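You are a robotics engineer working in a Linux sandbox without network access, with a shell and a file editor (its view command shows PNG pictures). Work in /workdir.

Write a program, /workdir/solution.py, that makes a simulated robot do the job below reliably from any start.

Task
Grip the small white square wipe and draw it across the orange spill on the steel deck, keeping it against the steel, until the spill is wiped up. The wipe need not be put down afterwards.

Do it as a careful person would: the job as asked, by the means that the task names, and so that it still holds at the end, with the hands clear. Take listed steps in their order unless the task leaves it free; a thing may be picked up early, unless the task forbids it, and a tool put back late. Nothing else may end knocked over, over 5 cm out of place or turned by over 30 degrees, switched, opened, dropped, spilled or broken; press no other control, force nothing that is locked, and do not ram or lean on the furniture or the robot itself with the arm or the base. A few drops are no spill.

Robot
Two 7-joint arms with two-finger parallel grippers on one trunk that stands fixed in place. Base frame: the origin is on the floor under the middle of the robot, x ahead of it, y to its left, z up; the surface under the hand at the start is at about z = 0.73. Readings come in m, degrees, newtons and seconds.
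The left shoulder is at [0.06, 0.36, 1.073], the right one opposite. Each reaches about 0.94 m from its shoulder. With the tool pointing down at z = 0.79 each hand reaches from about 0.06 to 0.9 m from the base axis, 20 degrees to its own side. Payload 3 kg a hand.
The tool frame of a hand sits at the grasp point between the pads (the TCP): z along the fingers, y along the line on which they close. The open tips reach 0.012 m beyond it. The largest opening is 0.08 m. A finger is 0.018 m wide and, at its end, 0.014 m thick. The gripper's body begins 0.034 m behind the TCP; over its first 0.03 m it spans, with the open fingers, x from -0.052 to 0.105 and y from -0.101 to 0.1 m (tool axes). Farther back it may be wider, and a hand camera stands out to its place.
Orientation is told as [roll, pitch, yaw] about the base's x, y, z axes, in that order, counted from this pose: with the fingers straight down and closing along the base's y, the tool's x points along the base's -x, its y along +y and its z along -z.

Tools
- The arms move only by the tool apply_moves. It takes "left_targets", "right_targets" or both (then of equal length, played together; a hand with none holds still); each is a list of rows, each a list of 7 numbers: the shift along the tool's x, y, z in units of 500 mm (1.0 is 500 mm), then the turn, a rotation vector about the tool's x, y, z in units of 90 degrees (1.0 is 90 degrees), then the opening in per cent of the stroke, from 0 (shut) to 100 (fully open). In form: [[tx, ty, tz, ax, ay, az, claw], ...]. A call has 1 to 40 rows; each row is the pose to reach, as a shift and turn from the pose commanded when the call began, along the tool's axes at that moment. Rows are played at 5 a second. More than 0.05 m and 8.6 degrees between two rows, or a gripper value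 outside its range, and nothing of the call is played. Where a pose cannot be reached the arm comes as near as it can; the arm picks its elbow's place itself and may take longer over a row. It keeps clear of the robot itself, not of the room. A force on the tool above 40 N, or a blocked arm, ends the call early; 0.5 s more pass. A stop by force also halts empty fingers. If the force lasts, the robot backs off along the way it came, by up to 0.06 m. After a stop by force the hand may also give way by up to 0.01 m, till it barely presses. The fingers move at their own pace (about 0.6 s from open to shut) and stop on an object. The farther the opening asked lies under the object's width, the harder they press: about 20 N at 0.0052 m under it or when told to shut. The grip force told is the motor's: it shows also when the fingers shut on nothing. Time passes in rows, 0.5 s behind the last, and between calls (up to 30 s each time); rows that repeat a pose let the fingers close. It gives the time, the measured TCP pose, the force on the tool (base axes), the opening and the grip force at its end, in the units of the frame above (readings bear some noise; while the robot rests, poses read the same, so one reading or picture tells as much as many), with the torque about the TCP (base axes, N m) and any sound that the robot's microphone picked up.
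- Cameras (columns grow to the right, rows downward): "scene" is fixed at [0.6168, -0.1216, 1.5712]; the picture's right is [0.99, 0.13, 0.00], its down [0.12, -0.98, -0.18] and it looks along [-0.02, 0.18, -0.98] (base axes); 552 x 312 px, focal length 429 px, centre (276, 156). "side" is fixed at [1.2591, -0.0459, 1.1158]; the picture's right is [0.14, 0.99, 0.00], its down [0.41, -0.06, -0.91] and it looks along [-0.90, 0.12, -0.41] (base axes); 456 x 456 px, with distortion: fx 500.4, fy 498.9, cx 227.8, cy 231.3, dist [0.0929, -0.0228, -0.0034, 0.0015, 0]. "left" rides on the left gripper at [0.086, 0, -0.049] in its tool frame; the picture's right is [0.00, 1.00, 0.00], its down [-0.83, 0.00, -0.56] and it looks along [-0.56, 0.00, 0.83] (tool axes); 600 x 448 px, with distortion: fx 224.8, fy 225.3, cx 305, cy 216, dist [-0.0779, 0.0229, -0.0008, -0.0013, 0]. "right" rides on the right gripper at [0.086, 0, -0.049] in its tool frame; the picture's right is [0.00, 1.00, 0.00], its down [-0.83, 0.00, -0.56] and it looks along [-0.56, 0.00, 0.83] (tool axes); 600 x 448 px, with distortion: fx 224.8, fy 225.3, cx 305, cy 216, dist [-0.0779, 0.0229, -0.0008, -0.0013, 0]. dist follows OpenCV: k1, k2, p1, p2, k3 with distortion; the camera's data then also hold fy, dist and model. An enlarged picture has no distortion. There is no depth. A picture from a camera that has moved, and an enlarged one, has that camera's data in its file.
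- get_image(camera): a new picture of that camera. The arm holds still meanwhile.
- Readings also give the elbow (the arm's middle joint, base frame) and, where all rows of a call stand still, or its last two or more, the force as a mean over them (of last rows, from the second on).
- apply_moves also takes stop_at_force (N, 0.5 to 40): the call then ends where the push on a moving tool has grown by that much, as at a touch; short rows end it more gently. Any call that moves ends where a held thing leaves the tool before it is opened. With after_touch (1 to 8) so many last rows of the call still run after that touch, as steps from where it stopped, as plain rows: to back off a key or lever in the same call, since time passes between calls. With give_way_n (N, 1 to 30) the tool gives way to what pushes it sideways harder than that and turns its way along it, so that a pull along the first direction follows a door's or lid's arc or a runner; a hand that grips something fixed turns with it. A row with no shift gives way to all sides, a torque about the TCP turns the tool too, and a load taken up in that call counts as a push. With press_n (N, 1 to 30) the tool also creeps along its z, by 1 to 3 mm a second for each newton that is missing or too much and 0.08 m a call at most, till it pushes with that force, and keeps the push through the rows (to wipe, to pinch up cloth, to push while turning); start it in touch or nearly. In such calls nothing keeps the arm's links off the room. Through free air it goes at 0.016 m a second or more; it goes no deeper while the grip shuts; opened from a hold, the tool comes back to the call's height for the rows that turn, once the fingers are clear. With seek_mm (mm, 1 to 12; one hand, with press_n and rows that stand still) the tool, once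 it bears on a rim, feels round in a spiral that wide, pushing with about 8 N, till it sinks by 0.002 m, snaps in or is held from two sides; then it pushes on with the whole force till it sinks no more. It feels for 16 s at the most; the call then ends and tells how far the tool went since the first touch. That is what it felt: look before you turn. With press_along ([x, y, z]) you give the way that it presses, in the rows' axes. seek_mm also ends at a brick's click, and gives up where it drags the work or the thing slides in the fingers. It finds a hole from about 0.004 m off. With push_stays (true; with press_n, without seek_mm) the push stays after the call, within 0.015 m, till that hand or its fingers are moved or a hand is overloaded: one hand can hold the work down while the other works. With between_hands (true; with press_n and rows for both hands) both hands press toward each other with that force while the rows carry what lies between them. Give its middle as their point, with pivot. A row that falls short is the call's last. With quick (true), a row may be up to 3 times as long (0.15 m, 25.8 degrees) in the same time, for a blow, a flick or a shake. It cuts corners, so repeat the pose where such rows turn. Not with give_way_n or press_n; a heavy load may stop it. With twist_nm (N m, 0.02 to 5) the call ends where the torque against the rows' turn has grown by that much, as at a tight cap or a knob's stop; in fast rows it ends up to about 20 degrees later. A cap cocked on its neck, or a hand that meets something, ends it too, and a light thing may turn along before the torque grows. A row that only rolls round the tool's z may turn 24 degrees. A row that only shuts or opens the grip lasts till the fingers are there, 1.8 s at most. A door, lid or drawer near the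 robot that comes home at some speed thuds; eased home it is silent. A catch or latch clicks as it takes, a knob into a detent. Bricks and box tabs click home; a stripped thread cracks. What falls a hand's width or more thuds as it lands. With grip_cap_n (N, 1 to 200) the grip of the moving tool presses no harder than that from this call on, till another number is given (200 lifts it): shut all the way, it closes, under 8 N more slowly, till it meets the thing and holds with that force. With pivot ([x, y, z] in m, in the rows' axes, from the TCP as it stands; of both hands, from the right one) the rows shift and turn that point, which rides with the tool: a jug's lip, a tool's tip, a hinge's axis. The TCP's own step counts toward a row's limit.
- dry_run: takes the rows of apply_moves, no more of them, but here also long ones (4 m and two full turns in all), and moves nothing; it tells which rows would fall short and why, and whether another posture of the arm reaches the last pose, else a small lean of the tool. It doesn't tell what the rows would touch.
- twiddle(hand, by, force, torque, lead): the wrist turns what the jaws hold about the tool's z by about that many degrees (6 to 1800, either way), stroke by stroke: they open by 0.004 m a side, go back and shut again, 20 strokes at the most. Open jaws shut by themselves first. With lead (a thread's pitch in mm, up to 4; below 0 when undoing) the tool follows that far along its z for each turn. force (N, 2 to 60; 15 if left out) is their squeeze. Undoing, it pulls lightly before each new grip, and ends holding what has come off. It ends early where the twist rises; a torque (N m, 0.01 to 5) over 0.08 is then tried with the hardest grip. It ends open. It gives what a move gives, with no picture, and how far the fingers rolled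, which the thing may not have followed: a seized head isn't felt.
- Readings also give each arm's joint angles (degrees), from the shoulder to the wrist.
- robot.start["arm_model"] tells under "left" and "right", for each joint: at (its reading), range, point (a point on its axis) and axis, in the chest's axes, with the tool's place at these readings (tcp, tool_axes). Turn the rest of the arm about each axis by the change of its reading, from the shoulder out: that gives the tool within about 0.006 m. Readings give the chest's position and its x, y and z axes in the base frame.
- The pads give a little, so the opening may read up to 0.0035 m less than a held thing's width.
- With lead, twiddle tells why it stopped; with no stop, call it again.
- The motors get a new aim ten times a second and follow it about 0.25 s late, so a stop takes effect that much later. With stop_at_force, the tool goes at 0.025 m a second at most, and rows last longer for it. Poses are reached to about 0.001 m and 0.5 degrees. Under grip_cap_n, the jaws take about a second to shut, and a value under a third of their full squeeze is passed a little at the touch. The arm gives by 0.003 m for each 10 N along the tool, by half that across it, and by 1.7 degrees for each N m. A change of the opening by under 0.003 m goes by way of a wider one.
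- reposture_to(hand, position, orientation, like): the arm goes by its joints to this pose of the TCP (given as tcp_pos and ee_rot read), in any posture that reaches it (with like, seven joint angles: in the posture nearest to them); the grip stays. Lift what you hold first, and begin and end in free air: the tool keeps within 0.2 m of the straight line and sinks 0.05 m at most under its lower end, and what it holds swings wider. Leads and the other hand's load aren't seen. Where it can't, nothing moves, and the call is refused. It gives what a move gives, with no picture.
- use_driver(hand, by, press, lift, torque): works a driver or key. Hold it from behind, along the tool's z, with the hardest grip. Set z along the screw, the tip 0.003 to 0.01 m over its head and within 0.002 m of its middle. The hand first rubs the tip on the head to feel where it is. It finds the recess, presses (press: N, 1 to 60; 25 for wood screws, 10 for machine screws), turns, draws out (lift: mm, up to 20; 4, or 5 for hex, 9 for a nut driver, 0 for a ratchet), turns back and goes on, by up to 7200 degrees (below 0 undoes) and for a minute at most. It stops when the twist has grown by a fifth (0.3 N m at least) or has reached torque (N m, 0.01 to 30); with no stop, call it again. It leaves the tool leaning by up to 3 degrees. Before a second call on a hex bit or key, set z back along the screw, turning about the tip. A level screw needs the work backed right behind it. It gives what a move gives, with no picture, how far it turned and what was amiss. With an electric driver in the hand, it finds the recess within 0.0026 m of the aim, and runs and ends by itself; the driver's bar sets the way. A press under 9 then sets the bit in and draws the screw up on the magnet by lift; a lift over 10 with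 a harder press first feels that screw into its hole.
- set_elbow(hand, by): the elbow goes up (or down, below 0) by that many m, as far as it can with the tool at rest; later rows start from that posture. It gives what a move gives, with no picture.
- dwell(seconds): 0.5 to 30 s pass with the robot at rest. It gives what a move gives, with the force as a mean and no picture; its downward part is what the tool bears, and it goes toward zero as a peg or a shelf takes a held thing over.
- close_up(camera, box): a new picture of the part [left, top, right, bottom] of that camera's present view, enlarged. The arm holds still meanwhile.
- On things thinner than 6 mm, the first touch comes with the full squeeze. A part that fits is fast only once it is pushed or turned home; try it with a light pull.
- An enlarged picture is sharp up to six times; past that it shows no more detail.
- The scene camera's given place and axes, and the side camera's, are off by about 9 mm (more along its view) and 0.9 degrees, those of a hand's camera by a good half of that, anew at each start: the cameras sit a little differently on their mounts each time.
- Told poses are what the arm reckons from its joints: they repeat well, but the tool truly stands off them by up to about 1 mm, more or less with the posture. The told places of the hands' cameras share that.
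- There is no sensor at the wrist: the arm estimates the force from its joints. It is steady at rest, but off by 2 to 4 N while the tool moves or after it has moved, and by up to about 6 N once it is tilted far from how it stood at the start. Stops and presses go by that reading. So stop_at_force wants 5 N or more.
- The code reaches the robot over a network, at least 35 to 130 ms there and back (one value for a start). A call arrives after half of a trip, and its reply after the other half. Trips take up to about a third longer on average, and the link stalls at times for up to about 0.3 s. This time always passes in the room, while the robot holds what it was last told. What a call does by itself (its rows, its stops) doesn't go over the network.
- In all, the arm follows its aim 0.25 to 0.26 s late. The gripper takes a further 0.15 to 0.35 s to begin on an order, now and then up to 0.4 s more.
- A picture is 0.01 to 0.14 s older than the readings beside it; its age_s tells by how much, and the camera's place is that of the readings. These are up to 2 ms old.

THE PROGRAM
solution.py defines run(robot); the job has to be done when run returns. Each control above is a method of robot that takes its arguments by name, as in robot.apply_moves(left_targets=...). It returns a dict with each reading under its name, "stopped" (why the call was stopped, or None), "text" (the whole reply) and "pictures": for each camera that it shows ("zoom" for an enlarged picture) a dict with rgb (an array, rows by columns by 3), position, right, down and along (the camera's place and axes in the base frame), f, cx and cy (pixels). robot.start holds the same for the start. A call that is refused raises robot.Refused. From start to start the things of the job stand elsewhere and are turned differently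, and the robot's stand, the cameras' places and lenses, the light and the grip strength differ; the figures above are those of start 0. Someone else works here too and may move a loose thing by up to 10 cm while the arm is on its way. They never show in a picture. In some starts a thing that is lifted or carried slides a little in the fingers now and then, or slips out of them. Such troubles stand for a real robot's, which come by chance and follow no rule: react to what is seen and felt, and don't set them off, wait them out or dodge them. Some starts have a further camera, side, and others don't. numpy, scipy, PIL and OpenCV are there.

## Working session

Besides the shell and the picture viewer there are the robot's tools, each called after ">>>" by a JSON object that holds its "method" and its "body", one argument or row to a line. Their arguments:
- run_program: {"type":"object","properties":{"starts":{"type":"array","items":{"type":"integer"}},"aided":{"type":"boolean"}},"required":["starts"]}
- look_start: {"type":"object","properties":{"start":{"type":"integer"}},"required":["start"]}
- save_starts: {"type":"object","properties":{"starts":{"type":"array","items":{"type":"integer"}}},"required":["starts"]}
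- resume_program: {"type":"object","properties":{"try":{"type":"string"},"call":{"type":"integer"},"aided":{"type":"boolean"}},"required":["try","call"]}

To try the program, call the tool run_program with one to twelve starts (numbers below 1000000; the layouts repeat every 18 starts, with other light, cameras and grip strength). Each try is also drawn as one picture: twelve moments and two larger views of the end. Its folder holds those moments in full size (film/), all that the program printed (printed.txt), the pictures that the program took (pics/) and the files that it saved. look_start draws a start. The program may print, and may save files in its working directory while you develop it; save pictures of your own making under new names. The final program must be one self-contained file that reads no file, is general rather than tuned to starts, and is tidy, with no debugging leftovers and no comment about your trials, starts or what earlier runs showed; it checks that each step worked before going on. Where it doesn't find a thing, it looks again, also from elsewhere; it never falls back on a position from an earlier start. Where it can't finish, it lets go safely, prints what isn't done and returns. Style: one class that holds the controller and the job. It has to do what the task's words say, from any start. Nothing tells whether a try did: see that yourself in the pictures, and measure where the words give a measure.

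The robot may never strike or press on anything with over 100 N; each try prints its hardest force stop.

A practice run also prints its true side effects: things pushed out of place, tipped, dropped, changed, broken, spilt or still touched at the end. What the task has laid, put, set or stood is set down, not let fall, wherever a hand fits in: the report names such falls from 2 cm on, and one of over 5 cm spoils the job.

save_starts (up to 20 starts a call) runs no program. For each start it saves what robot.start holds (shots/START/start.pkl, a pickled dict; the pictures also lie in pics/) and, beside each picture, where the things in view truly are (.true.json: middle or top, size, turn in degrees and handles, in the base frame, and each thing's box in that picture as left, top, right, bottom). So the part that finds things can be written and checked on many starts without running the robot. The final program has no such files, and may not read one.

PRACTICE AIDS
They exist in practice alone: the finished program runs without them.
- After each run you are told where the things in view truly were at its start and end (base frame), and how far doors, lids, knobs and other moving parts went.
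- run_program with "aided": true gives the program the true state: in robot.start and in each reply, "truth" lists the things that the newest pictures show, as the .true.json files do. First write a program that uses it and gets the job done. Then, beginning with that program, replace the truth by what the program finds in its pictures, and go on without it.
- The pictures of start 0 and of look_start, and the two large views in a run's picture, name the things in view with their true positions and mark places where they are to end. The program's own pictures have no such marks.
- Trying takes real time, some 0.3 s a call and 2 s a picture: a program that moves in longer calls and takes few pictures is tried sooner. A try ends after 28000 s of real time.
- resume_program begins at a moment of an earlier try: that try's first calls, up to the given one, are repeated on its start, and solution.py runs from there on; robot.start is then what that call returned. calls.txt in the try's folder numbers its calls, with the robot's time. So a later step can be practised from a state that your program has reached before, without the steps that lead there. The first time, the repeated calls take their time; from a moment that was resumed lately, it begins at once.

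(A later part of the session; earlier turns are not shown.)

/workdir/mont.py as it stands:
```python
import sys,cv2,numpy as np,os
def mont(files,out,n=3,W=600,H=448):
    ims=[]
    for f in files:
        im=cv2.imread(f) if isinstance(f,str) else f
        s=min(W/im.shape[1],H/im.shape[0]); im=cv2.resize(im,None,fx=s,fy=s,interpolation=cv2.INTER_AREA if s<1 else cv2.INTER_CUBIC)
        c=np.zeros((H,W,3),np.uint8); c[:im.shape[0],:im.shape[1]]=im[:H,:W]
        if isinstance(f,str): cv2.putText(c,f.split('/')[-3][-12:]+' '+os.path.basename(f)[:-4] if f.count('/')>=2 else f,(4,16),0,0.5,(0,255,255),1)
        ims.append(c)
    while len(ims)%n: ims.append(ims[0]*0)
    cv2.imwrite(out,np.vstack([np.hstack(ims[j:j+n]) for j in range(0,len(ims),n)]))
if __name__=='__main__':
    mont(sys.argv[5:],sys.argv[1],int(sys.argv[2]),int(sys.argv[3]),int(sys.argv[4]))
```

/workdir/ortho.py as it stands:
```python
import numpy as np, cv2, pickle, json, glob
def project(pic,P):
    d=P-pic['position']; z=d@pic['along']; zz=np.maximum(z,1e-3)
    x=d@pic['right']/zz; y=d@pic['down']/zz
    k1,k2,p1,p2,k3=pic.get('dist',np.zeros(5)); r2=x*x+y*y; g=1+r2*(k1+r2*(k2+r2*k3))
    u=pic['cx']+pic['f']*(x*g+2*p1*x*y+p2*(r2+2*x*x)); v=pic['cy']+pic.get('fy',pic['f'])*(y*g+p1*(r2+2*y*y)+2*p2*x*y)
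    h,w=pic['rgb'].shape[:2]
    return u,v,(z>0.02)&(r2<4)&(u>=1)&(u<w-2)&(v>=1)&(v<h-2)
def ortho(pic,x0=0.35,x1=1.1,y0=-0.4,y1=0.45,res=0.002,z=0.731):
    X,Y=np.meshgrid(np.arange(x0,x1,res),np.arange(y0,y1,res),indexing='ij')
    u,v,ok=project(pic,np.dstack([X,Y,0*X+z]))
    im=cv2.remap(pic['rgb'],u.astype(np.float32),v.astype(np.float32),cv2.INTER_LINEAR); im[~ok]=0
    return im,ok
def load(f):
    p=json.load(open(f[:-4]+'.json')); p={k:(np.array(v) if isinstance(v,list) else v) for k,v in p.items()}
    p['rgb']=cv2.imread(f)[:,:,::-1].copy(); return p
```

View /workdir/view/m.png

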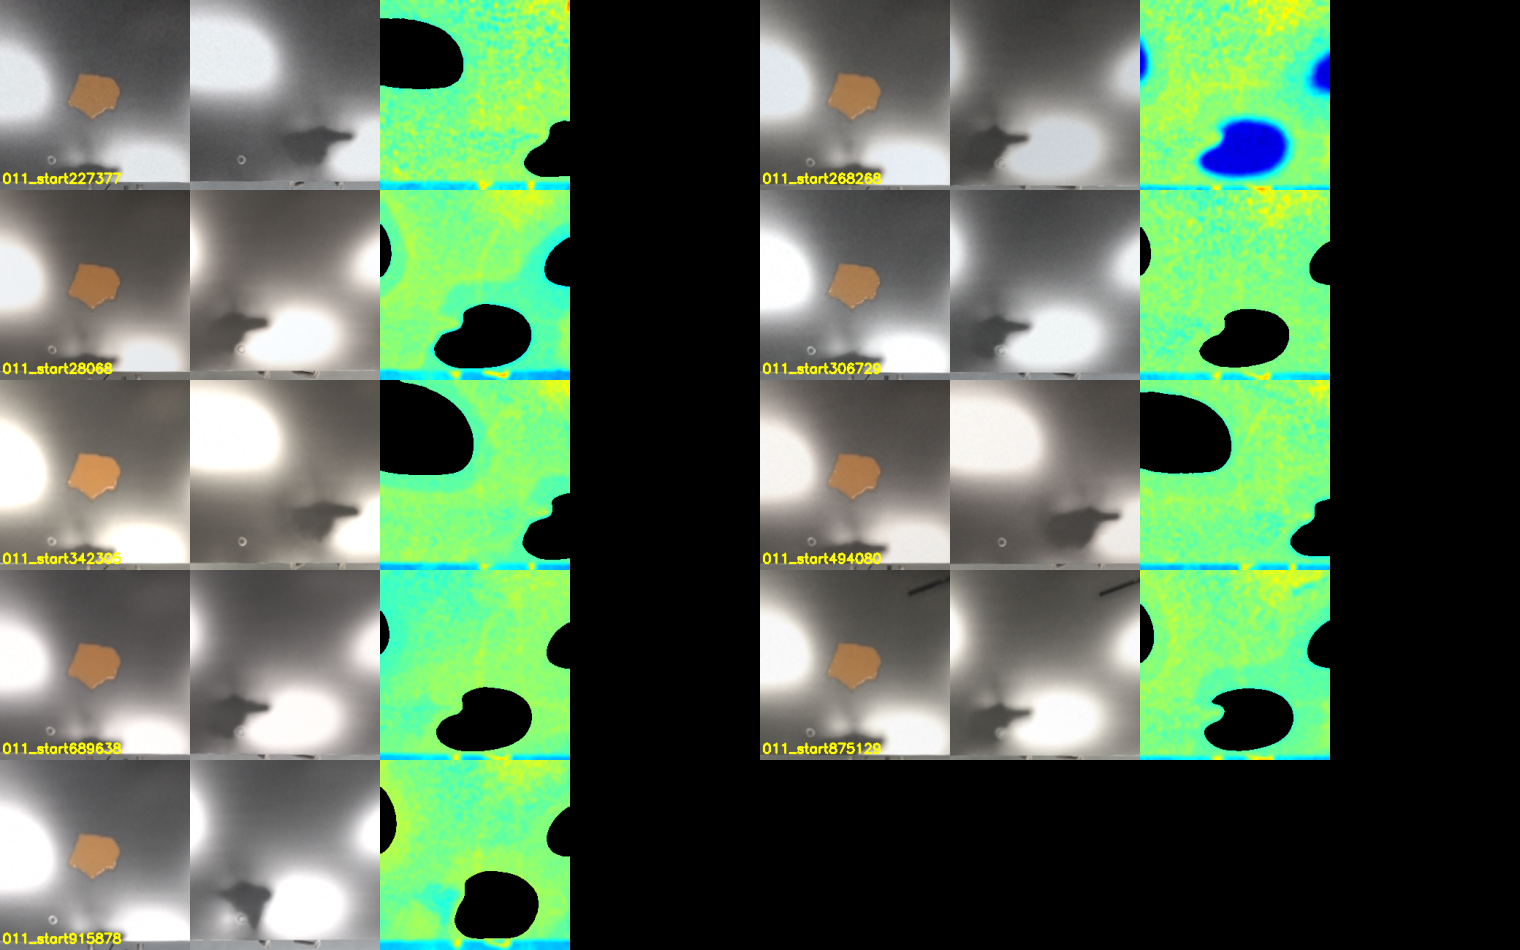

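>>> {"method": "run_program", "body": {
  "starts": [472011,200872,911397,952950,97459,176305,741528,740981,537344]
}}

```text
start 472011: the program ran to its end; ended at 89 s after 33 calls; force stops 0; side effects: none; picture: runs/012_start472011/film.png
truly, at the start (base frame, m): lint-free wipe middle [0.825, 0.037, 0.731], its own corners [[0.752, 0.116, 0.731], [0.748, -0.032, 0.732], [0.895, -0.039, 0.731], [0.899, 0.108, 0.731]], 100% lying open; glass tube middle [0.8, -0.286, 0.788], turned -90.0 degrees; hex key middle [0.727, -0.15, 0.732], turned -70.0 degrees; glass tube middle [0.8, -0.358, 0.788], turned -90.0 degrees; blue tube stand middle [0.8, -0.36, 0.755], turned -90.0 degrees; pipette comb middle [0.8, 0.29, 0.815], turned -90.0 degrees; glass tube middle [0.955, -0.4, 0.955], turned -90.0 degrees; glass tube middle [0.955, -0.428, 0.955], turned -90.0 degrees; glass tube middle [0.985, -0.4, 0.955], turned -90.0 degrees; glass tube middle [0.986, -0.429, 0.955], turned -90.0 degrees; plate carrier middle [1.031, -0.359, 0.968], turned to 0.0 degrees (shut 0.0, open 180.0); glass tube middle [1.016, -0.4, 0.955], turned -90.0 degrees; digital scale tare button middle [0.779, 0.495, 0.749], slid to -0.0 (shut 0.0, open 0.002); glass tube middle [1.046, -0.4, 0.955], turned -90.0 degrees; glass tube middle [1.016, -0.457, 0.955], turned -90.0 degrees
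truly, at the end (base frame, m): lint-free wipe middle [0.638, 0.192, 0.737], its own corners [[0.558, 0.233, 0.735], [0.589, 0.145, 0.732], [0.728, 0.175, 0.734], [0.639, 0.217, 0.731]], 47% lying open; hex key middle [0.727, -0.15, 0.732], turned -70.0 degrees; glass tube middle [0.8, -0.286, 0.788], turned -90.0 degrees; glass tube middle [0.8, -0.358, 0.788], turned -90.0 degrees; blue tube stand middle [0.8, -0.36, 0.755], turned -90.0 degrees
truly, parts that move: plate carrier turns from 0 (shut) to 180 (open) degrees: 0 at the start, 0 to 0 on the way, 0 at the end; digital scale tare button slides from 0 (shut) to 2 (open) mm: -0 at the start, -0 to -0 on the way, -0 at the end
The spill is wiped up.

start 200872: the program ran to its end; ended at 81 s after 31 calls; force stops 0; side effects: none; picture: runs/012_start200872/film.png
truly, at the start (base frame, m): lint-free wipe middle [0.775, 0.037, 0.731], its own corners [[0.702, 0.116, 0.731], [0.698, -0.032, 0.732], [0.845, -0.039, 0.731], [0.849, 0.108, 0.731]], 100% lying open; glass tube middle [0.75, -0.286, 0.788], turned -90.0 degrees; glass tube middle [0.75, -0.358, 0.788], turned -90.0 degrees; blue tube stand middle [0.75, -0.36, 0.755], turned -90.0 degrees; pipette comb middle [0.75, 0.29, 0.815], turned -90.0 degrees; glass tube middle [0.905, -0.4, 0.955], turned -90.0 degrees; hex key middle [0.852, -0.15, 0.732], turned -70.0 degrees; glass tube middle [0.905, -0.428, 0.955], turned -90.0 degrees; glass tube middle [0.905, -0.457, 0.955], turned -90.0 degrees; glass tube middle [0.935, -0.4, 0.955], turned -90.0 degrees; glass tube middle [0.936, -0.429, 0.955], turned -90.0 degrees; glass tube middle [0.905, -0.485, 0.955], turned -90.0 degrees; glass tube middle [0.936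, -0.457, 0.955], turned -90.0 degrees; glass tube middle [0.966, -0.4, 0.955], turned -90.0 degrees; plate carrier middle [0.981, -0.359, 0.968], turned to 0.0 degrees (shut 0.0, open 180.0); glass tube middle [0.935, -0.485, 0.955], turned -90.0 degrees
truly, at the end (base frame, m): lint-free wipe middle [0.571, 0.176, 0.736], its own corners [[0.507, 0.193, 0.731], [0.51, 0.15, 0.731], [0.652, 0.141, 0.731], [0.587, 0.172, 0.731]], 42% lying open; glass tube middle [0.75, -0.358, 0.788], turned -90.0 degrees; pipette comb middle [0.75, 0.29, 0.815], turned -90.0 degrees; glass tube middle [0.75, -0.286, 0.788], turned -90.0 degrees; blue tube stand middle [0.75, -0.36, 0.755], turned -90.0 degrees; hex key middle [0.852, -0.15, 0.732], turned -70.0 degrees; reject pot middle [0.765, -0.6, 0.773], turned -90.0 degrees; glass tube middle [0.905, -0.4, 0.955], turned -90.0 degrees; glass tube middle [0.905, -0.428, 0.955], turned -90.0 degrees; glass tube middle [0.905, -0.457, 0.955], turned -90.0 degrees
truly, parts that move: plate carrier turns from 0 (shut) to 180 (open) degrees: 0 at the start, 0 to 0 on the way, 0 at the end; digital scale tare button slides from 0 (shut) to 2 (open) mm: -0 at the start, -0 to -0 on the way, -0 at the end
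The spill is wiped up.

start 911397: the program ran to its end; ended at 86 s after 34 calls; force stops 0; side effects: none; picture: runs/012_start911397/film.png
truly, at the start (base frame, m): lint-free wipe middle [0.825, 0.037, 0.731], its own corners [[0.752, 0.116, 0.731], [0.748, -0.032, 0.732], [0.895, -0.039, 0.731], [0.899, 0.108, 0.731]], 100% lying open; pipette comb middle [0.8, 0.29, 0.815], turned -90.0 degrees; digital scale tare button middle [0.779, 0.495, 0.749], slid to -0.0 (shut 0.0, open 0.002); glass tube middle [0.8, -0.286, 0.788], turned -90.0 degrees; glass tube middle [0.8, -0.358, 0.788], turned -90.0 degrees; blue tube stand middle [0.8, -0.36, 0.755], turned -90.0 degrees; digital scale middle [0.865, 0.55, 0.739], turned -90.0 degrees; glass tube middle [0.953, -0.262, 1.01], turned -90.0 degrees; glass tube middle [0.953, -0.233, 1.01], turned -90.0 degrees; glass tube middle [0.953, -0.29, 1.01], turned -90.0 degrees; glass tube middle [0.953, -0.205, 1.01], turned -90.0 degrees; glass tube middle [0.953, -0.318, 1.01], turned -90.0 degrees; hex key middle [0.862, -0.15, 0.732], turned -70.0 degrees; glass tube middle [0.953, -0.176, 1.01], turned -90.0 degrees; glass tube middle [0.953, -0.148, 1.01], turned -90.0 degrees
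truly, at the end (base frame, m): lint-free wipe middle [0.631, 0.178, 0.735], its own corners [[0.551, 0.212, 0.731], [0.562, 0.148, 0.732], [0.707, 0.13, 0.731], [0.667, 0.199, 0.731]], 51% lying open; glass tube middle [0.8, -0.286, 0.788], turned -90.0 degrees; hex key middle [0.862, -0.15, 0.732], turned -70.0 degrees; glass tube middle [0.8, -0.358, 0.788], turned -90.0 degrees; glass tube middle [0.953, -0.148, 1.01], turned -90.0 degrees; glass tube middle [0.953, -0.176, 1.01], turned -90.0 degrees; glass tube middle [0.953, -0.205, 1.01], turned -90.0 degrees; blue tube stand middle [0.8, -0.36, 0.755], turned -90.0 degrees; glass tube middle [0.953, -0.233, 1.01], turned -90.0 degrees; glass tube middle [0.953, -0.262, 1.01], turned -90.0 degrees; glass tube middle [0.953, -0.29, 1.01], turned -90.0 degrees; glass tube middle [0.953, -0.318, 1.01], turned -90.0 degrees
truly, parts that move: digital scale tare button slides from 0 (shut) to 2 (open) mm: -0 at the start, -0 to -0 on the way, -0 at the end; far left machine door turns from 0 (shut) to 100 (open) degrees: 0 at the start, 0 to 0 on the way, 0 at the end; middle left machine door turns from 0 (shut) to 100 (open) degrees: 0 at the start, 0 to 0 on the way, 0 at the end
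The spill is wiped up.

start 952950: the program ran to its end; ended at 88 s after 34 calls; force stops 0; side effects: none; picture: runs/012_start952950/film.png
truly, at the start (base frame, m): lint-free wipe middle [0.725, 0.037, 0.731], its own corners [[0.652, 0.116, 0.731], [0.648, -0.032, 0.732], [0.795, -0.039, 0.731], [0.799, 0.108, 0.731]], 100% lying open; pipette comb middle [0.7, 0.29, 0.815], turned -90.0 degrees; glass tube middle [0.7, -0.286, 0.788], turned -90.0 degrees; glass tube middle [0.7, -0.358, 0.788], turned -90.0 degrees; digital scale tare button middle [0.679, 0.495, 0.749], slid to -0.0 (shut 0.0, open 0.002); glass tube middle [0.853, -0.176, 1.01], turned -90.0 degrees; glass tube middle [0.853, -0.205, 1.01], turned -90.0 degrees; glass tube middle [0.853, -0.148, 1.01], turned -90.0 degrees; glass tube middle [0.853, -0.233, 1.01], turned -90.0 degrees; blue tube stand middle [0.7, -0.36, 0.755], turned -90.0 degrees; hex key middle [0.771, -0.15, 0.732], turned -70.0 degrees; digital scale middle [0.765, 0.55, 0.739], turned -90.0 degrees; glass tube middle [0.855, -0.4, 0.955], turned -90.0 degrees; multiwell plate middle [0.931, -0.233, 0.989], turned -90.0 degrees; glass tube middle [0.855, -0.428, 0.955], turned -90.0 degrees; pipette comb middle [0.965, 0.041, 0.751], turned -82.0 degrees
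truly, at the end (base frame, m): lint-free wipe middle [0.507, 0.185, 0.74], its own corners [[0.442, 0.236, 0.731], [0.482, 0.145, 0.731], [0.561, 0.121, 0.731], [0.521, 0.217, 0.731]], 34% lying open; glass tube middle [0.7, -0.358, 0.788], turned -90.0 degrees; glass tube middle [0.7, -0.286, 0.788], turned -90.0 degrees; blue tube stand middle [0.7, -0.36, 0.755], turned -90.0 degrees; hex key middle [0.771, -0.15, 0.732], turned -70.0 degrees; glass tube middle [0.853, -0.148, 1.01], turned -90.0 degrees; glass tube middle [0.853, -0.176, 1.01], turned -90.0 degrees; glass tube middle [0.853, -0.205, 1.01], turned -90.0 degrees; reject pot middle [0.715, -0.6, 0.773], turned -90.0 degrees; glass tube middle [0.853, -0.233, 1.01], turned -90.0 degrees; glass tube middle [0.855, -0.4, 0.955], turned -90.0 degrees; glass tube middle [0.855, -0.428, 0.955], turned -90.0 degrees; glass tube middle [0.855, -0.457, 0.955], turned -90.0 degrees; glass tube middle [0.855, -0.485, 0.955], turned -90.0 degrees; glass tube middle [0.855, -0.514, 0.955], turned -90.0 degrees; glass tube middle [0.855, -0.542, 0.955], turned -90.0 degrees
truly, parts that move: digital scale tare button slides from 0 (shut) to 2 (open) mm: -0 at the start, -0 to -0 on the way, -0 at the end; far left machine door turns from 0 (shut) to 100 (open) degrees: 0 at the start, 0 to 0 on the way, 0 at the end; middle left machine door turns from 0 (shut) to 100 (open) degrees: 0 at the start, 0 to 0 on the way, 0 at the end
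The spill is wiped up.

start 97459: the program ran to its end; ended at 86 s after 31 calls; force stops 0; side effects: none; picture: runs/012_start97459/film.png
truly, at the start (base frame, m): lint-free wipe middle [0.775, -0.013, 0.731], its own corners [[0.702, 0.066, 0.731], [0.698, -0.082, 0.732], [0.845, -0.089, 0.731], [0.849, 0.058, 0.731]], 100% lying open; pipette comb middle [0.75, 0.24, 0.815], turned -90.0 degrees; glass tube middle [0.75, -0.408, 0.788], turned -90.0 degrees; glass tube middle [0.75, -0.336, 0.788], turned -90.0 degrees; blue tube stand middle [0.75, -0.41, 0.755], turned -90.0 degrees; glass tube middle [0.903, -0.283, 1.01], turned -90.0 degrees; glass tube middle [0.905, -0.45, 0.955], turned -90.0 degrees; glass tube middle [0.903, -0.255, 1.01], turned -90.0 degrees; glass tube middle [0.905, -0.478, 0.955], turned -90.0 degrees; glass tube middle [0.903, -0.226, 1.01], turned -90.0 degrees; glass tube middle [0.905, -0.507, 0.955], turned -90.0 degrees; hex key middle [0.775, -0.2, 0.732], turned -70.0 degrees; glass tube middle [0.905, -0.535, 0.955], turned -90.0 degrees; glass tube middle [0.903, -0.198, 1.01], turned -90.0 degrees; glass tube middle [0.935, -0.45, 0.955], turned -90.0 degrees; glass tube middle [0.936, -0.479, 0.955], turned -90.0 degrees
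truly, at the end (base frame, m): lint-free wipe middle [0.579, 0.123, 0.737], its own corners [[0.495, 0.169, 0.738], [0.526, 0.082, 0.731], [0.671, 0.095, 0.731], [0.598, 0.14, 0.731]], 49% lying open; glass tube middle [0.75, -0.408, 0.788], turned -90.0 degrees; glass tube middle [0.75, -0.336, 0.788], turned -90.0 degrees; hex key middle [0.775, -0.2, 0.732], turned -70.0 degrees; pipette comb middle [0.75, 0.24, 0.815], turned -90.0 degrees; blue tube stand middle [0.75, -0.41, 0.755], turned -90.0 degrees; glass tube middle [0.903, -0.198, 1.01], turned -90.0 degrees; glass tube middle [0.903, -0.226, 1.01], turned -90.0 degrees; glass tube middle [0.903, -0.255, 1.01], turned -90.0 degrees; glass tube middle [0.905, -0.45, 0.955], turned -90.0 degrees; glass tube middle [0.903, -0.283, 1.01], turned -90.0 degrees
truly, parts that move: digital scale tare button slides from 0 (shut) to 2 (open) mm: -0 at the start, -0 to -0 on the way, -0 at the end; far left machine door turns from 0 (shut) to 100 (open) degrees: 0 at the start, 0 to 0 on the way, 0 at the end; middle left machine door turns from 0 (shut) to 100 (open) degrees: 0 at the start, 0 to 0 on the way, 0 at the end
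The spill is wiped up.

start 176305: the program ran to its end; ended at 87 s after 31 calls; force stops 0; side effects: none; picture: runs/012_start176305/film.png
truly, at the start (base frame, m): lint-free wipe middle [0.775, 0.087, 0.731], its own corners [[0.702, 0.166, 0.731], [0.698, 0.018, 0.732], [0.845, 0.011, 0.731], [0.849, 0.158, 0.731]], 100% lying open; glass tube middle [0.75, -0.236, 0.788], turned -90.0 degrees; hex key middle [0.688, -0.1, 0.732], turned -70.0 degrees; pipette comb middle [0.75, 0.34, 0.815], turned -90.0 degrees; glass tube middle [0.75, -0.308, 0.788], turned -90.0 degrees; glass tube middle [0.903, -0.155, 1.01], turned -90.0 degrees; glass tube middle [0.903, -0.183, 1.01], turned -90.0 degrees; glass tube middle [0.903, -0.126, 1.01], turned -90.0 degrees; glass tube middle [0.903, -0.212, 1.01], turned -90.0 degrees; blue tube stand middle [0.75, -0.31, 0.755], turned -90.0 degrees; glass tube middle [0.903, -0.24, 1.01], turned -90.0 degrees; glass tube middle [0.903, -0.268, 1.01], turned -90.0 degrees; glass tube middle [0.905, -0.35, 0.955], turned -90.0 degrees; multiwell plate middle [0.981, -0.183, 0.989], turned -90.0 degrees; glass tube middle [0.936, -0.35, 0.955], turned -90.0 degrees; glass tube middle [0.936, -0.379, 0.955], turned -90.0 degrees
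truly, at the end (base frame, m): lint-free wipe middle [0.566, 0.234, 0.738], its own corners [[0.527, 0.302, 0.731], [0.523, 0.191, 0.732], [0.645, 0.209, 0.732], [0.589, 0.239, 0.731]], 37% lying open; hex key middle [0.688, -0.1, 0.732], turned -70.0 degrees; pipette comb middle [0.75, 0.34, 0.815], turned -90.0 degrees; glass tube middle [0.75, -0.308, 0.788], turned -90.0 degrees; glass tube middle [0.75, -0.236, 0.788], turned -90.0 degrees; blue tube stand middle [0.75, -0.31, 0.755], turned -90.0 degrees; reject pot middle [0.765, -0.55, 0.773], turned -90.0 degrees; glass tube middle [0.903, -0.126, 1.01], turned -90.0 degrees; glass tube middle [0.903, -0.155, 1.01], turned -90.0 degrees; glass tube middle [0.905, -0.407, 0.955], turned -90.0 degrees; glass tube middle [0.903, -0.183, 1.01], turned -90.0 degrees; glass tube middle [0.905, -0.435, 0.955], turned -90.0 degrees; glass tube middle [0.905, -0.378, 0.955], turned -90.0 degrees; glass tube middle [0.905, -0.464, 0.955], turned -90.0 degrees
truly, parts that move: digital scale tare button slides from 0 (shut) to 2 (open) mm: -0 at the start, -0 to -0 on the way, -0 at the end; lift column slides from 0 (shut) to 120 (open) mm: -0 at the start, -0 to -0 on the way, -0 at the end
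The spill is wiped up.

start 741528: the program ran to its end; ended at 89 s after 34 calls; force stops 0; side effects: none; picture: runs/012_start741528/film.png
truly, at the start (base frame, m): lint-free wipe middle [0.825, 0.037, 0.731], its own corners [[0.752, 0.116, 0.731], [0.748, -0.032, 0.732], [0.895, -0.039, 0.731], [0.899, 0.108, 0.731]], 100% lying open; glass tube middle [0.8, -0.286, 0.788], turned -90.0 degrees; glass tube middle [0.8, -0.358, 0.788], turned -90.0 degrees; hex key middle [0.734, -0.15, 0.732], turned -70.0 degrees; pipette comb middle [0.8, 0.29, 0.815], turned -90.0 degrees; glass tube middle [0.953, -0.233, 1.01], turned -90.0 degrees; glass tube middle [0.953, -0.262, 1.01], turned -90.0 degrees; glass tube middle [0.953, -0.205, 1.01], turned -90.0 degrees; glass tube middle [0.953, -0.29, 1.01], turned -90.0 degrees; glass tube middle [0.953, -0.176, 1.01], turned -90.0 degrees; glass tube middle [0.953, -0.318, 1.01], turned -90.0 degrees; glass tube middle [0.953, -0.148, 1.01], turned -90.0 degrees; blue tube stand middle [0.8, -0.36, 0.755], turned -90.0 degrees; glass tube middle [0.955, -0.4, 0.955], turned -90.0 degrees; glass tube middle [0.955, -0.428, 0.955], turned -90.0 degrees; glass tube middle [0.985, -0.4, 0.955], turned -90.0 degrees
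truly, at the end (base frame, m): lint-free wipe middle [0.639, 0.186, 0.737], its own corners [[0.552, 0.212, 0.731], [0.582, 0.149, 0.732], [0.727, 0.154, 0.731], [0.645, 0.194, 0.731]], 47% lying open; hex key middle [0.734, -0.15, 0.732], turned -70.0 degrees; glass tube middle [0.8, -0.286, 0.788], turned -90.0 degrees; glass tube middle [0.8, -0.358, 0.788], turned -90.0 degrees; glass tube middle [0.953, -0.148, 1.01], turned -90.0 degrees; glass tube middle [0.953, -0.176, 1.01], turned -90.0 degrees; glass tube middle [0.953, -0.205, 1.01], turned -90.0 degrees; blue tube stand middle [0.8, -0.36, 0.755], turned -90.0 degrees; glass tube middle [0.953, -0.233, 1.01], turned -90.0 degrees; glass tube middle [0.953, -0.262, 1.01], turned -90.0 degrees; glass tube middle [0.953, -0.29, 1.01], turned -90.0 degrees
truly, parts that move: digital scale tare button slides from 0 (shut) to 2 (open) mm: -0 at the start, -0 to -0 on the way, -0 at the end; far left machine door turns from 0 (shut) to 100 (open) degrees: 0 at the start, 0 to 0 on the way, 0 at the end; middle left machine door turns from 0 (shut) to 100 (open) degrees: 0 at the start, 0 to 0 on the way, 0 at the end
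The spill is wiped up.

start 740981: the program ran to its end; ended at 85 s after 32 calls; force stops 0; side effects: none; picture: runs/012_start740981/film.png
truly, at the start (base frame, m): lint-free wipe middle [0.775, 0.087, 0.731], its own corners [[0.702, 0.166, 0.731], [0.698, 0.019, 0.732], [0.845, 0.011, 0.731], [0.849, 0.158, 0.731]], 100% lying open; pipette comb middle [0.75, 0.34, 0.815], turned -90.0 degrees; glass tube middle [0.75, -0.236, 0.788], turned -90.0 degrees; glass tube middle [0.75, -0.308, 0.788], turned -90.0 degrees; blue tube stand middle [0.75, -0.31, 0.755], turned -90.0 degrees; digital scale tare button middle [0.729, 0.545, 0.749], slid to -0.0 (shut 0.0, open 0.002); glass tube middle [0.903, -0.155, 1.01], turned -90.0 degrees; glass tube middle [0.903, -0.126, 1.01], turned -90.0 degrees; glass tube middle [0.903, -0.098, 1.01], turned -90.0 degrees; hex key middle [0.904, -0.1, 0.732], turned -70.0 degrees; digital scale middle [0.815, 0.6, 0.739], turned -90.0 degrees; multiwell plate middle [0.981, -0.183, 0.989], turned -90.0 degrees
truly, at the end (base frame, m): lint-free wipe middle [0.56, 0.235, 0.736], its own corners [[0.469, 0.236, 0.731], [0.518, 0.199, 0.732], [0.644, 0.214, 0.733], [0.6, 0.298, 0.734]], 51% lying open; glass tube middle [0.75, -0.308, 0.788], turned -90.0 degrees; pipette comb middle [0.75, 0.34, 0.815], turned -90.0 degrees; glass tube middle [0.75, -0.236, 0.788], turned -90.0 degrees; blue tube stand middle [0.75, -0.31, 0.755], turned -90.0 degrees; glass tube middle [0.903, -0.098, 1.01], turned -90.0 degrees; reject pot middle [0.765, -0.55, 0.773], turned -90.0 degrees; glass tube middle [0.903, -0.126, 1.01], turned -90.0 degrees; glass tube middle [0.903, -0.155, 1.01], turned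 -90.0 degrees; glass tube middle [0.905, -0.407, 0.955], turned -90.0 degrees; glass tube middle [0.905, -0.435, 0.955], turned -90.0 degrees; glass tube middle [0.905, -0.378, 0.955], turned -90.0 degrees
truly, parts that move: digital scale tare button slides from 0 (shut) to 2 (open) mm: -0 at the start, -0 to -0 on the way, -0 at the end; plate carrier turns from 0 (shut) to 180 (open) degrees: 0 at the start, 0 to 0 on the way, 0 at the end; far left machine door turns from 0 (shut) to 100 (open) degrees: 0 at the start, 0 to 0 on the way, 0 at the end; middle left machine door turns from 0 (shut) to 100 (open) degrees: 0 at the start, 0 to 0 on the way, 0 at the end
The spill is wiped up.

start 537344: the program ran to its end; ended at 87 s after 32 calls; force stops 0; side effects: none; picture: runs/012_start537344/film.png
truly, at the start (base frame, m): lint-free wipe middle [0.775, 0.087, 0.731], its own corners [[0.702, 0.166, 0.731], [0.698, 0.018, 0.732], [0.845, 0.011, 0.731], [0.849, 0.158, 0.731]], 100% lying open; glass tube middle [0.75, -0.236, 0.788], turned -90.0 degrees; glass tube middle [0.75, -0.308, 0.788], turned -90.0 degrees; hex key middle [0.707, -0.1, 0.732], turned -70.0 degrees; blue tube stand middle [0.75, -0.31, 0.755], turned -90.0 degrees; pipette comb middle [0.75, 0.34, 0.815], turned -90.0 degrees; glass tube middle [0.903, -0.212, 1.01], turned -90.0 degrees; glass tube middle [0.903, -0.183, 1.01], turned -90.0 degrees; glass tube middle [0.903, -0.155, 1.01], turned -90.0 degrees; glass tube middle [0.903, -0.126, 1.01], turned -90.0 degrees; glass tube middle [0.903, -0.098, 1.01], turned -90.0 degrees; glass tube middle [0.905, -0.35, 0.955], turned -90.0 degrees; glass tube middle [0.905, -0.378, 0.955], turned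 -90.0 degrees; glass tube middle [0.905, -0.407, 0.955], turned -90.0 degrees; glass tube middle [0.936, -0.35, 0.955], turned -90.0 degrees; glass tube middle [0.936, -0.379, 0.955], turned -90.0 degrees
truly, at the end (base frame, m): lint-free wipe middle [0.57, 0.232, 0.738], its own corners [[0.55, 0.296, 0.731], [0.535, 0.18, 0.732], [0.642, 0.203, 0.731], [0.592, 0.224, 0.731]], 37% lying open; hex key middle [0.707, -0.1, 0.732], turned -70.0 degrees; pipette comb middle [0.75, 0.34, 0.815], turned -90.0 degrees; glass tube middle [0.75, -0.308, 0.788], turned -90.0 degrees; glass tube middle [0.75, -0.236, 0.788], turned -90.0 degrees; blue tube stand middle [0.75, -0.31, 0.755], turned -90.0 degrees; glass tube middle [0.903, -0.098, 1.01], turned -90.0 degrees; reject pot middle [0.765, -0.55, 0.773], turned -90.0 degrees; glass tube middle [0.903, -0.126, 1.01], turned -90.0 degrees; glass tube middle [0.903, -0.155, 1.01], turned -90.0 degrees; glass tube middle [0.903, -0.183, 1.01], turned -90.0 degrees; glass tube middle [0.905, -0.407, 0.955], turned -90.0 degrees; glass tube middle [0.905, -0.435, 0.955], turned -90.0 degrees; glass tube middle [0.905, -0.378, 0.955], turned -90.0 degrees
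truly, parts that move: digital scale tare button slides from 0 (shut) to 2 (open) mm: -0 at the start, -0 to -0 on the way, -0 at the end; lift column slides from 0 (shut) to 120 (open) mm: -0 at the start, -0 to -0 on the way, -0 at the end; far left machine door turns from 0 (shut) to 100 (open) degrees: 0 at the start, 0 to 0 on the way, 0 at the end; middle left machine door turns from 0 (shut) to 100 (open) degrees: 0 at the start, 0 to 0 on the way, 0 at the end
The spill is wiped up.
```

```bash
cd /workdir && python3 check.py runs/012_* > /dev/null; for d in runs/011_* runs/012_*; do cmp -s $d/solution.py solution.py && echo -n "same " ; grep -c "claw\|apply_moves" $d/calls.txt | tr '\n' ' '; done; echo; grep -nE "open\(|truth|pickle|debug|start [0-9]|trial" solution.py; grep -c print solution.py; for d in runs/011_* runs/012_*; do ls $d/pics/*.png | grep -v 000_ | wc -l | tr '\n' ' '; done
```

```text
same 28 same 27 same 26 same 26 same 28 same 28 same 27 same 26 same 26 same 26 same 26 same 27 same 27 same 27 same 28 same 28 same 28 same 26 
2
6 5 5 5 6 6 5 5 5 5 5 6 5 5 6 6 6 5 
```

View /workdir/view/m.png

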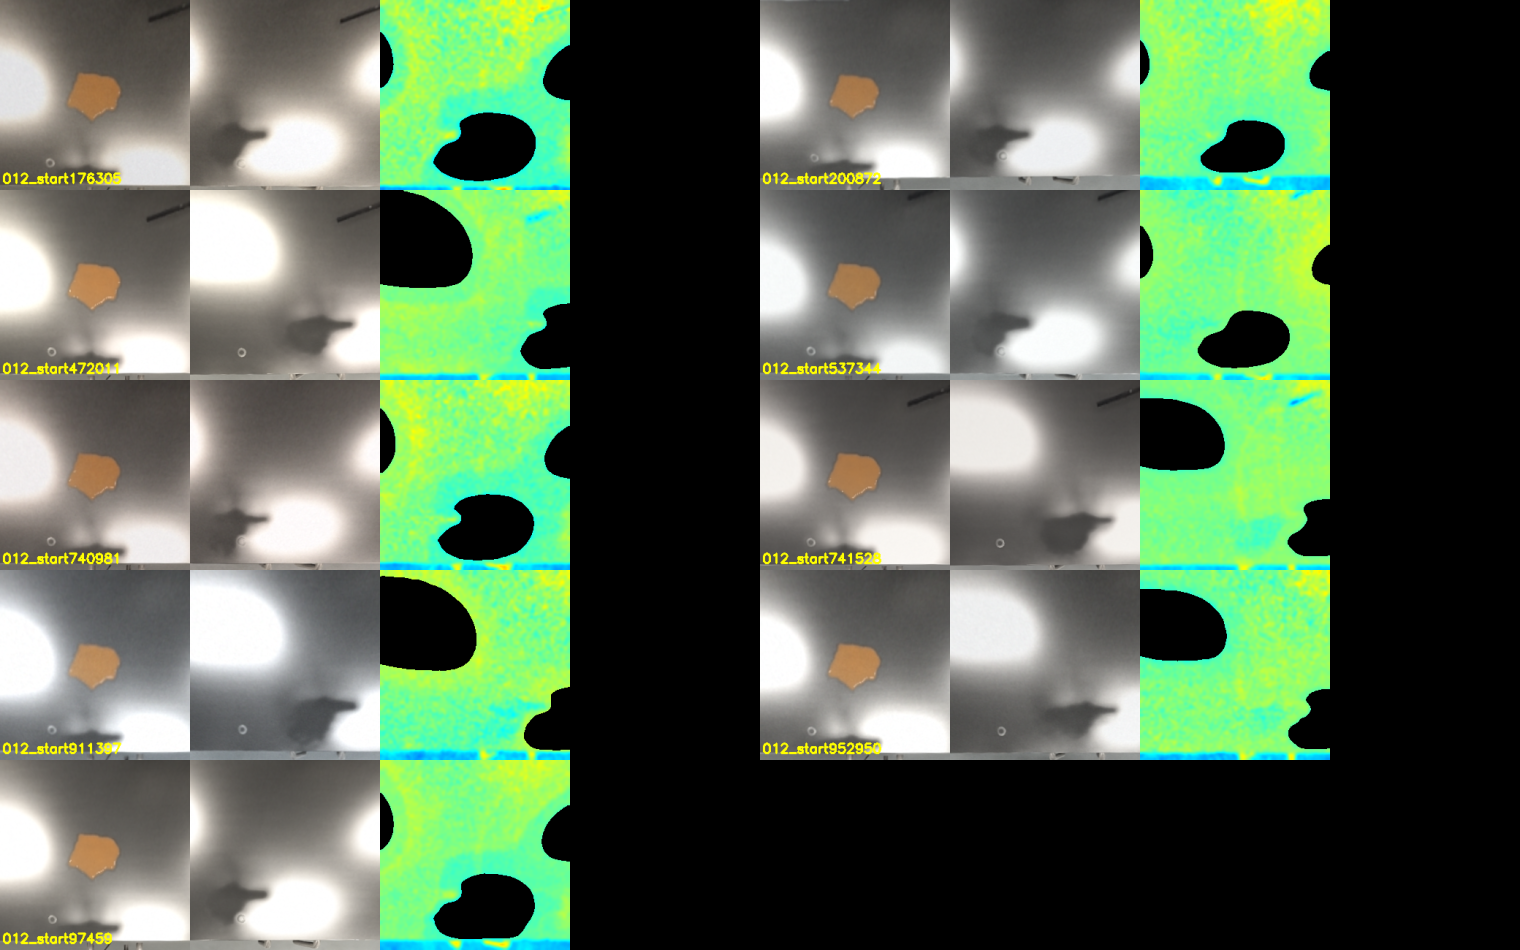

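View /workdir/runs/012_start741528/film.png

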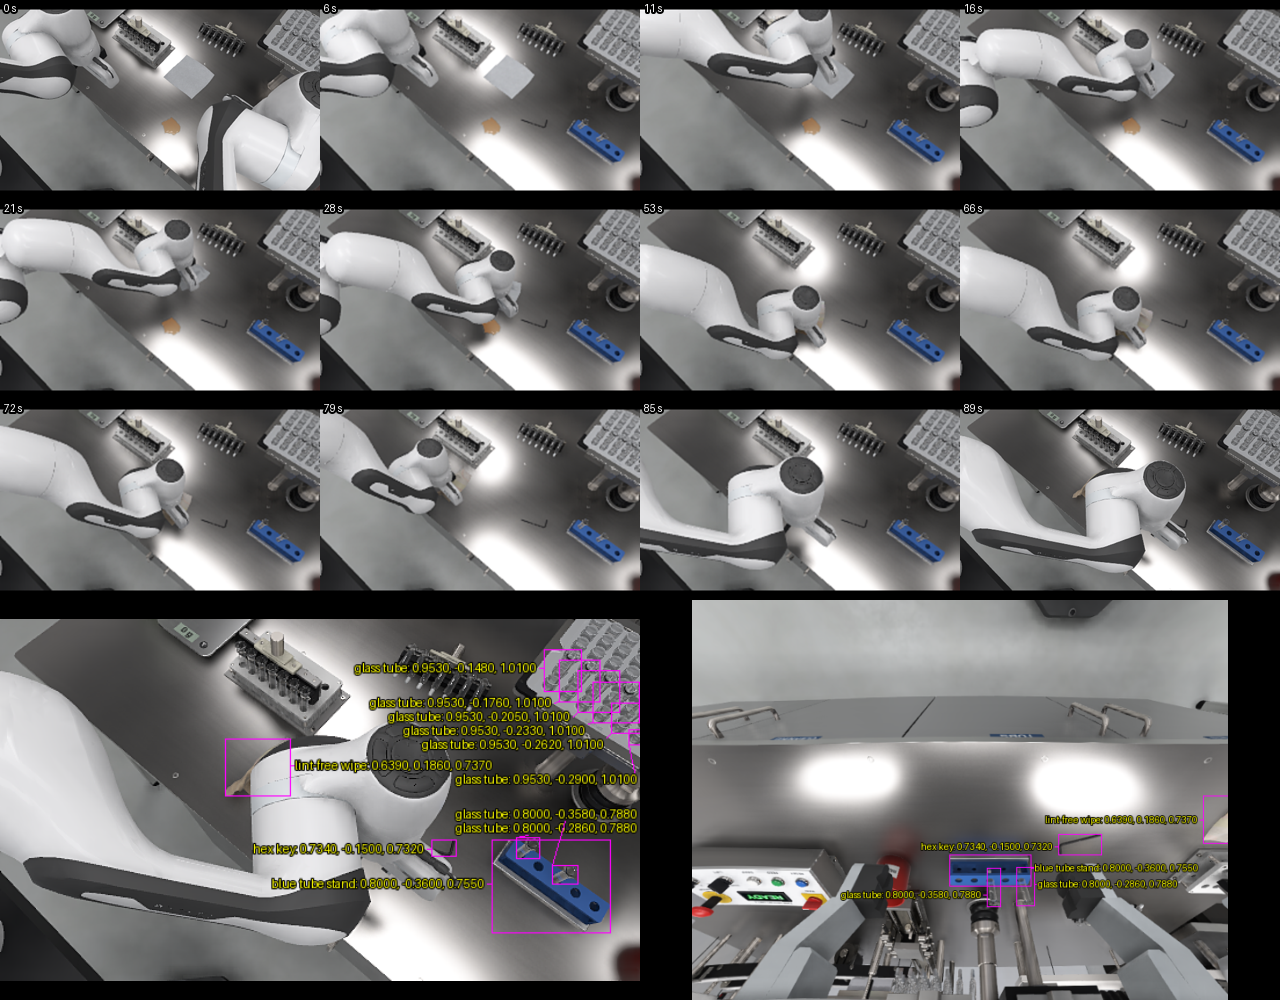

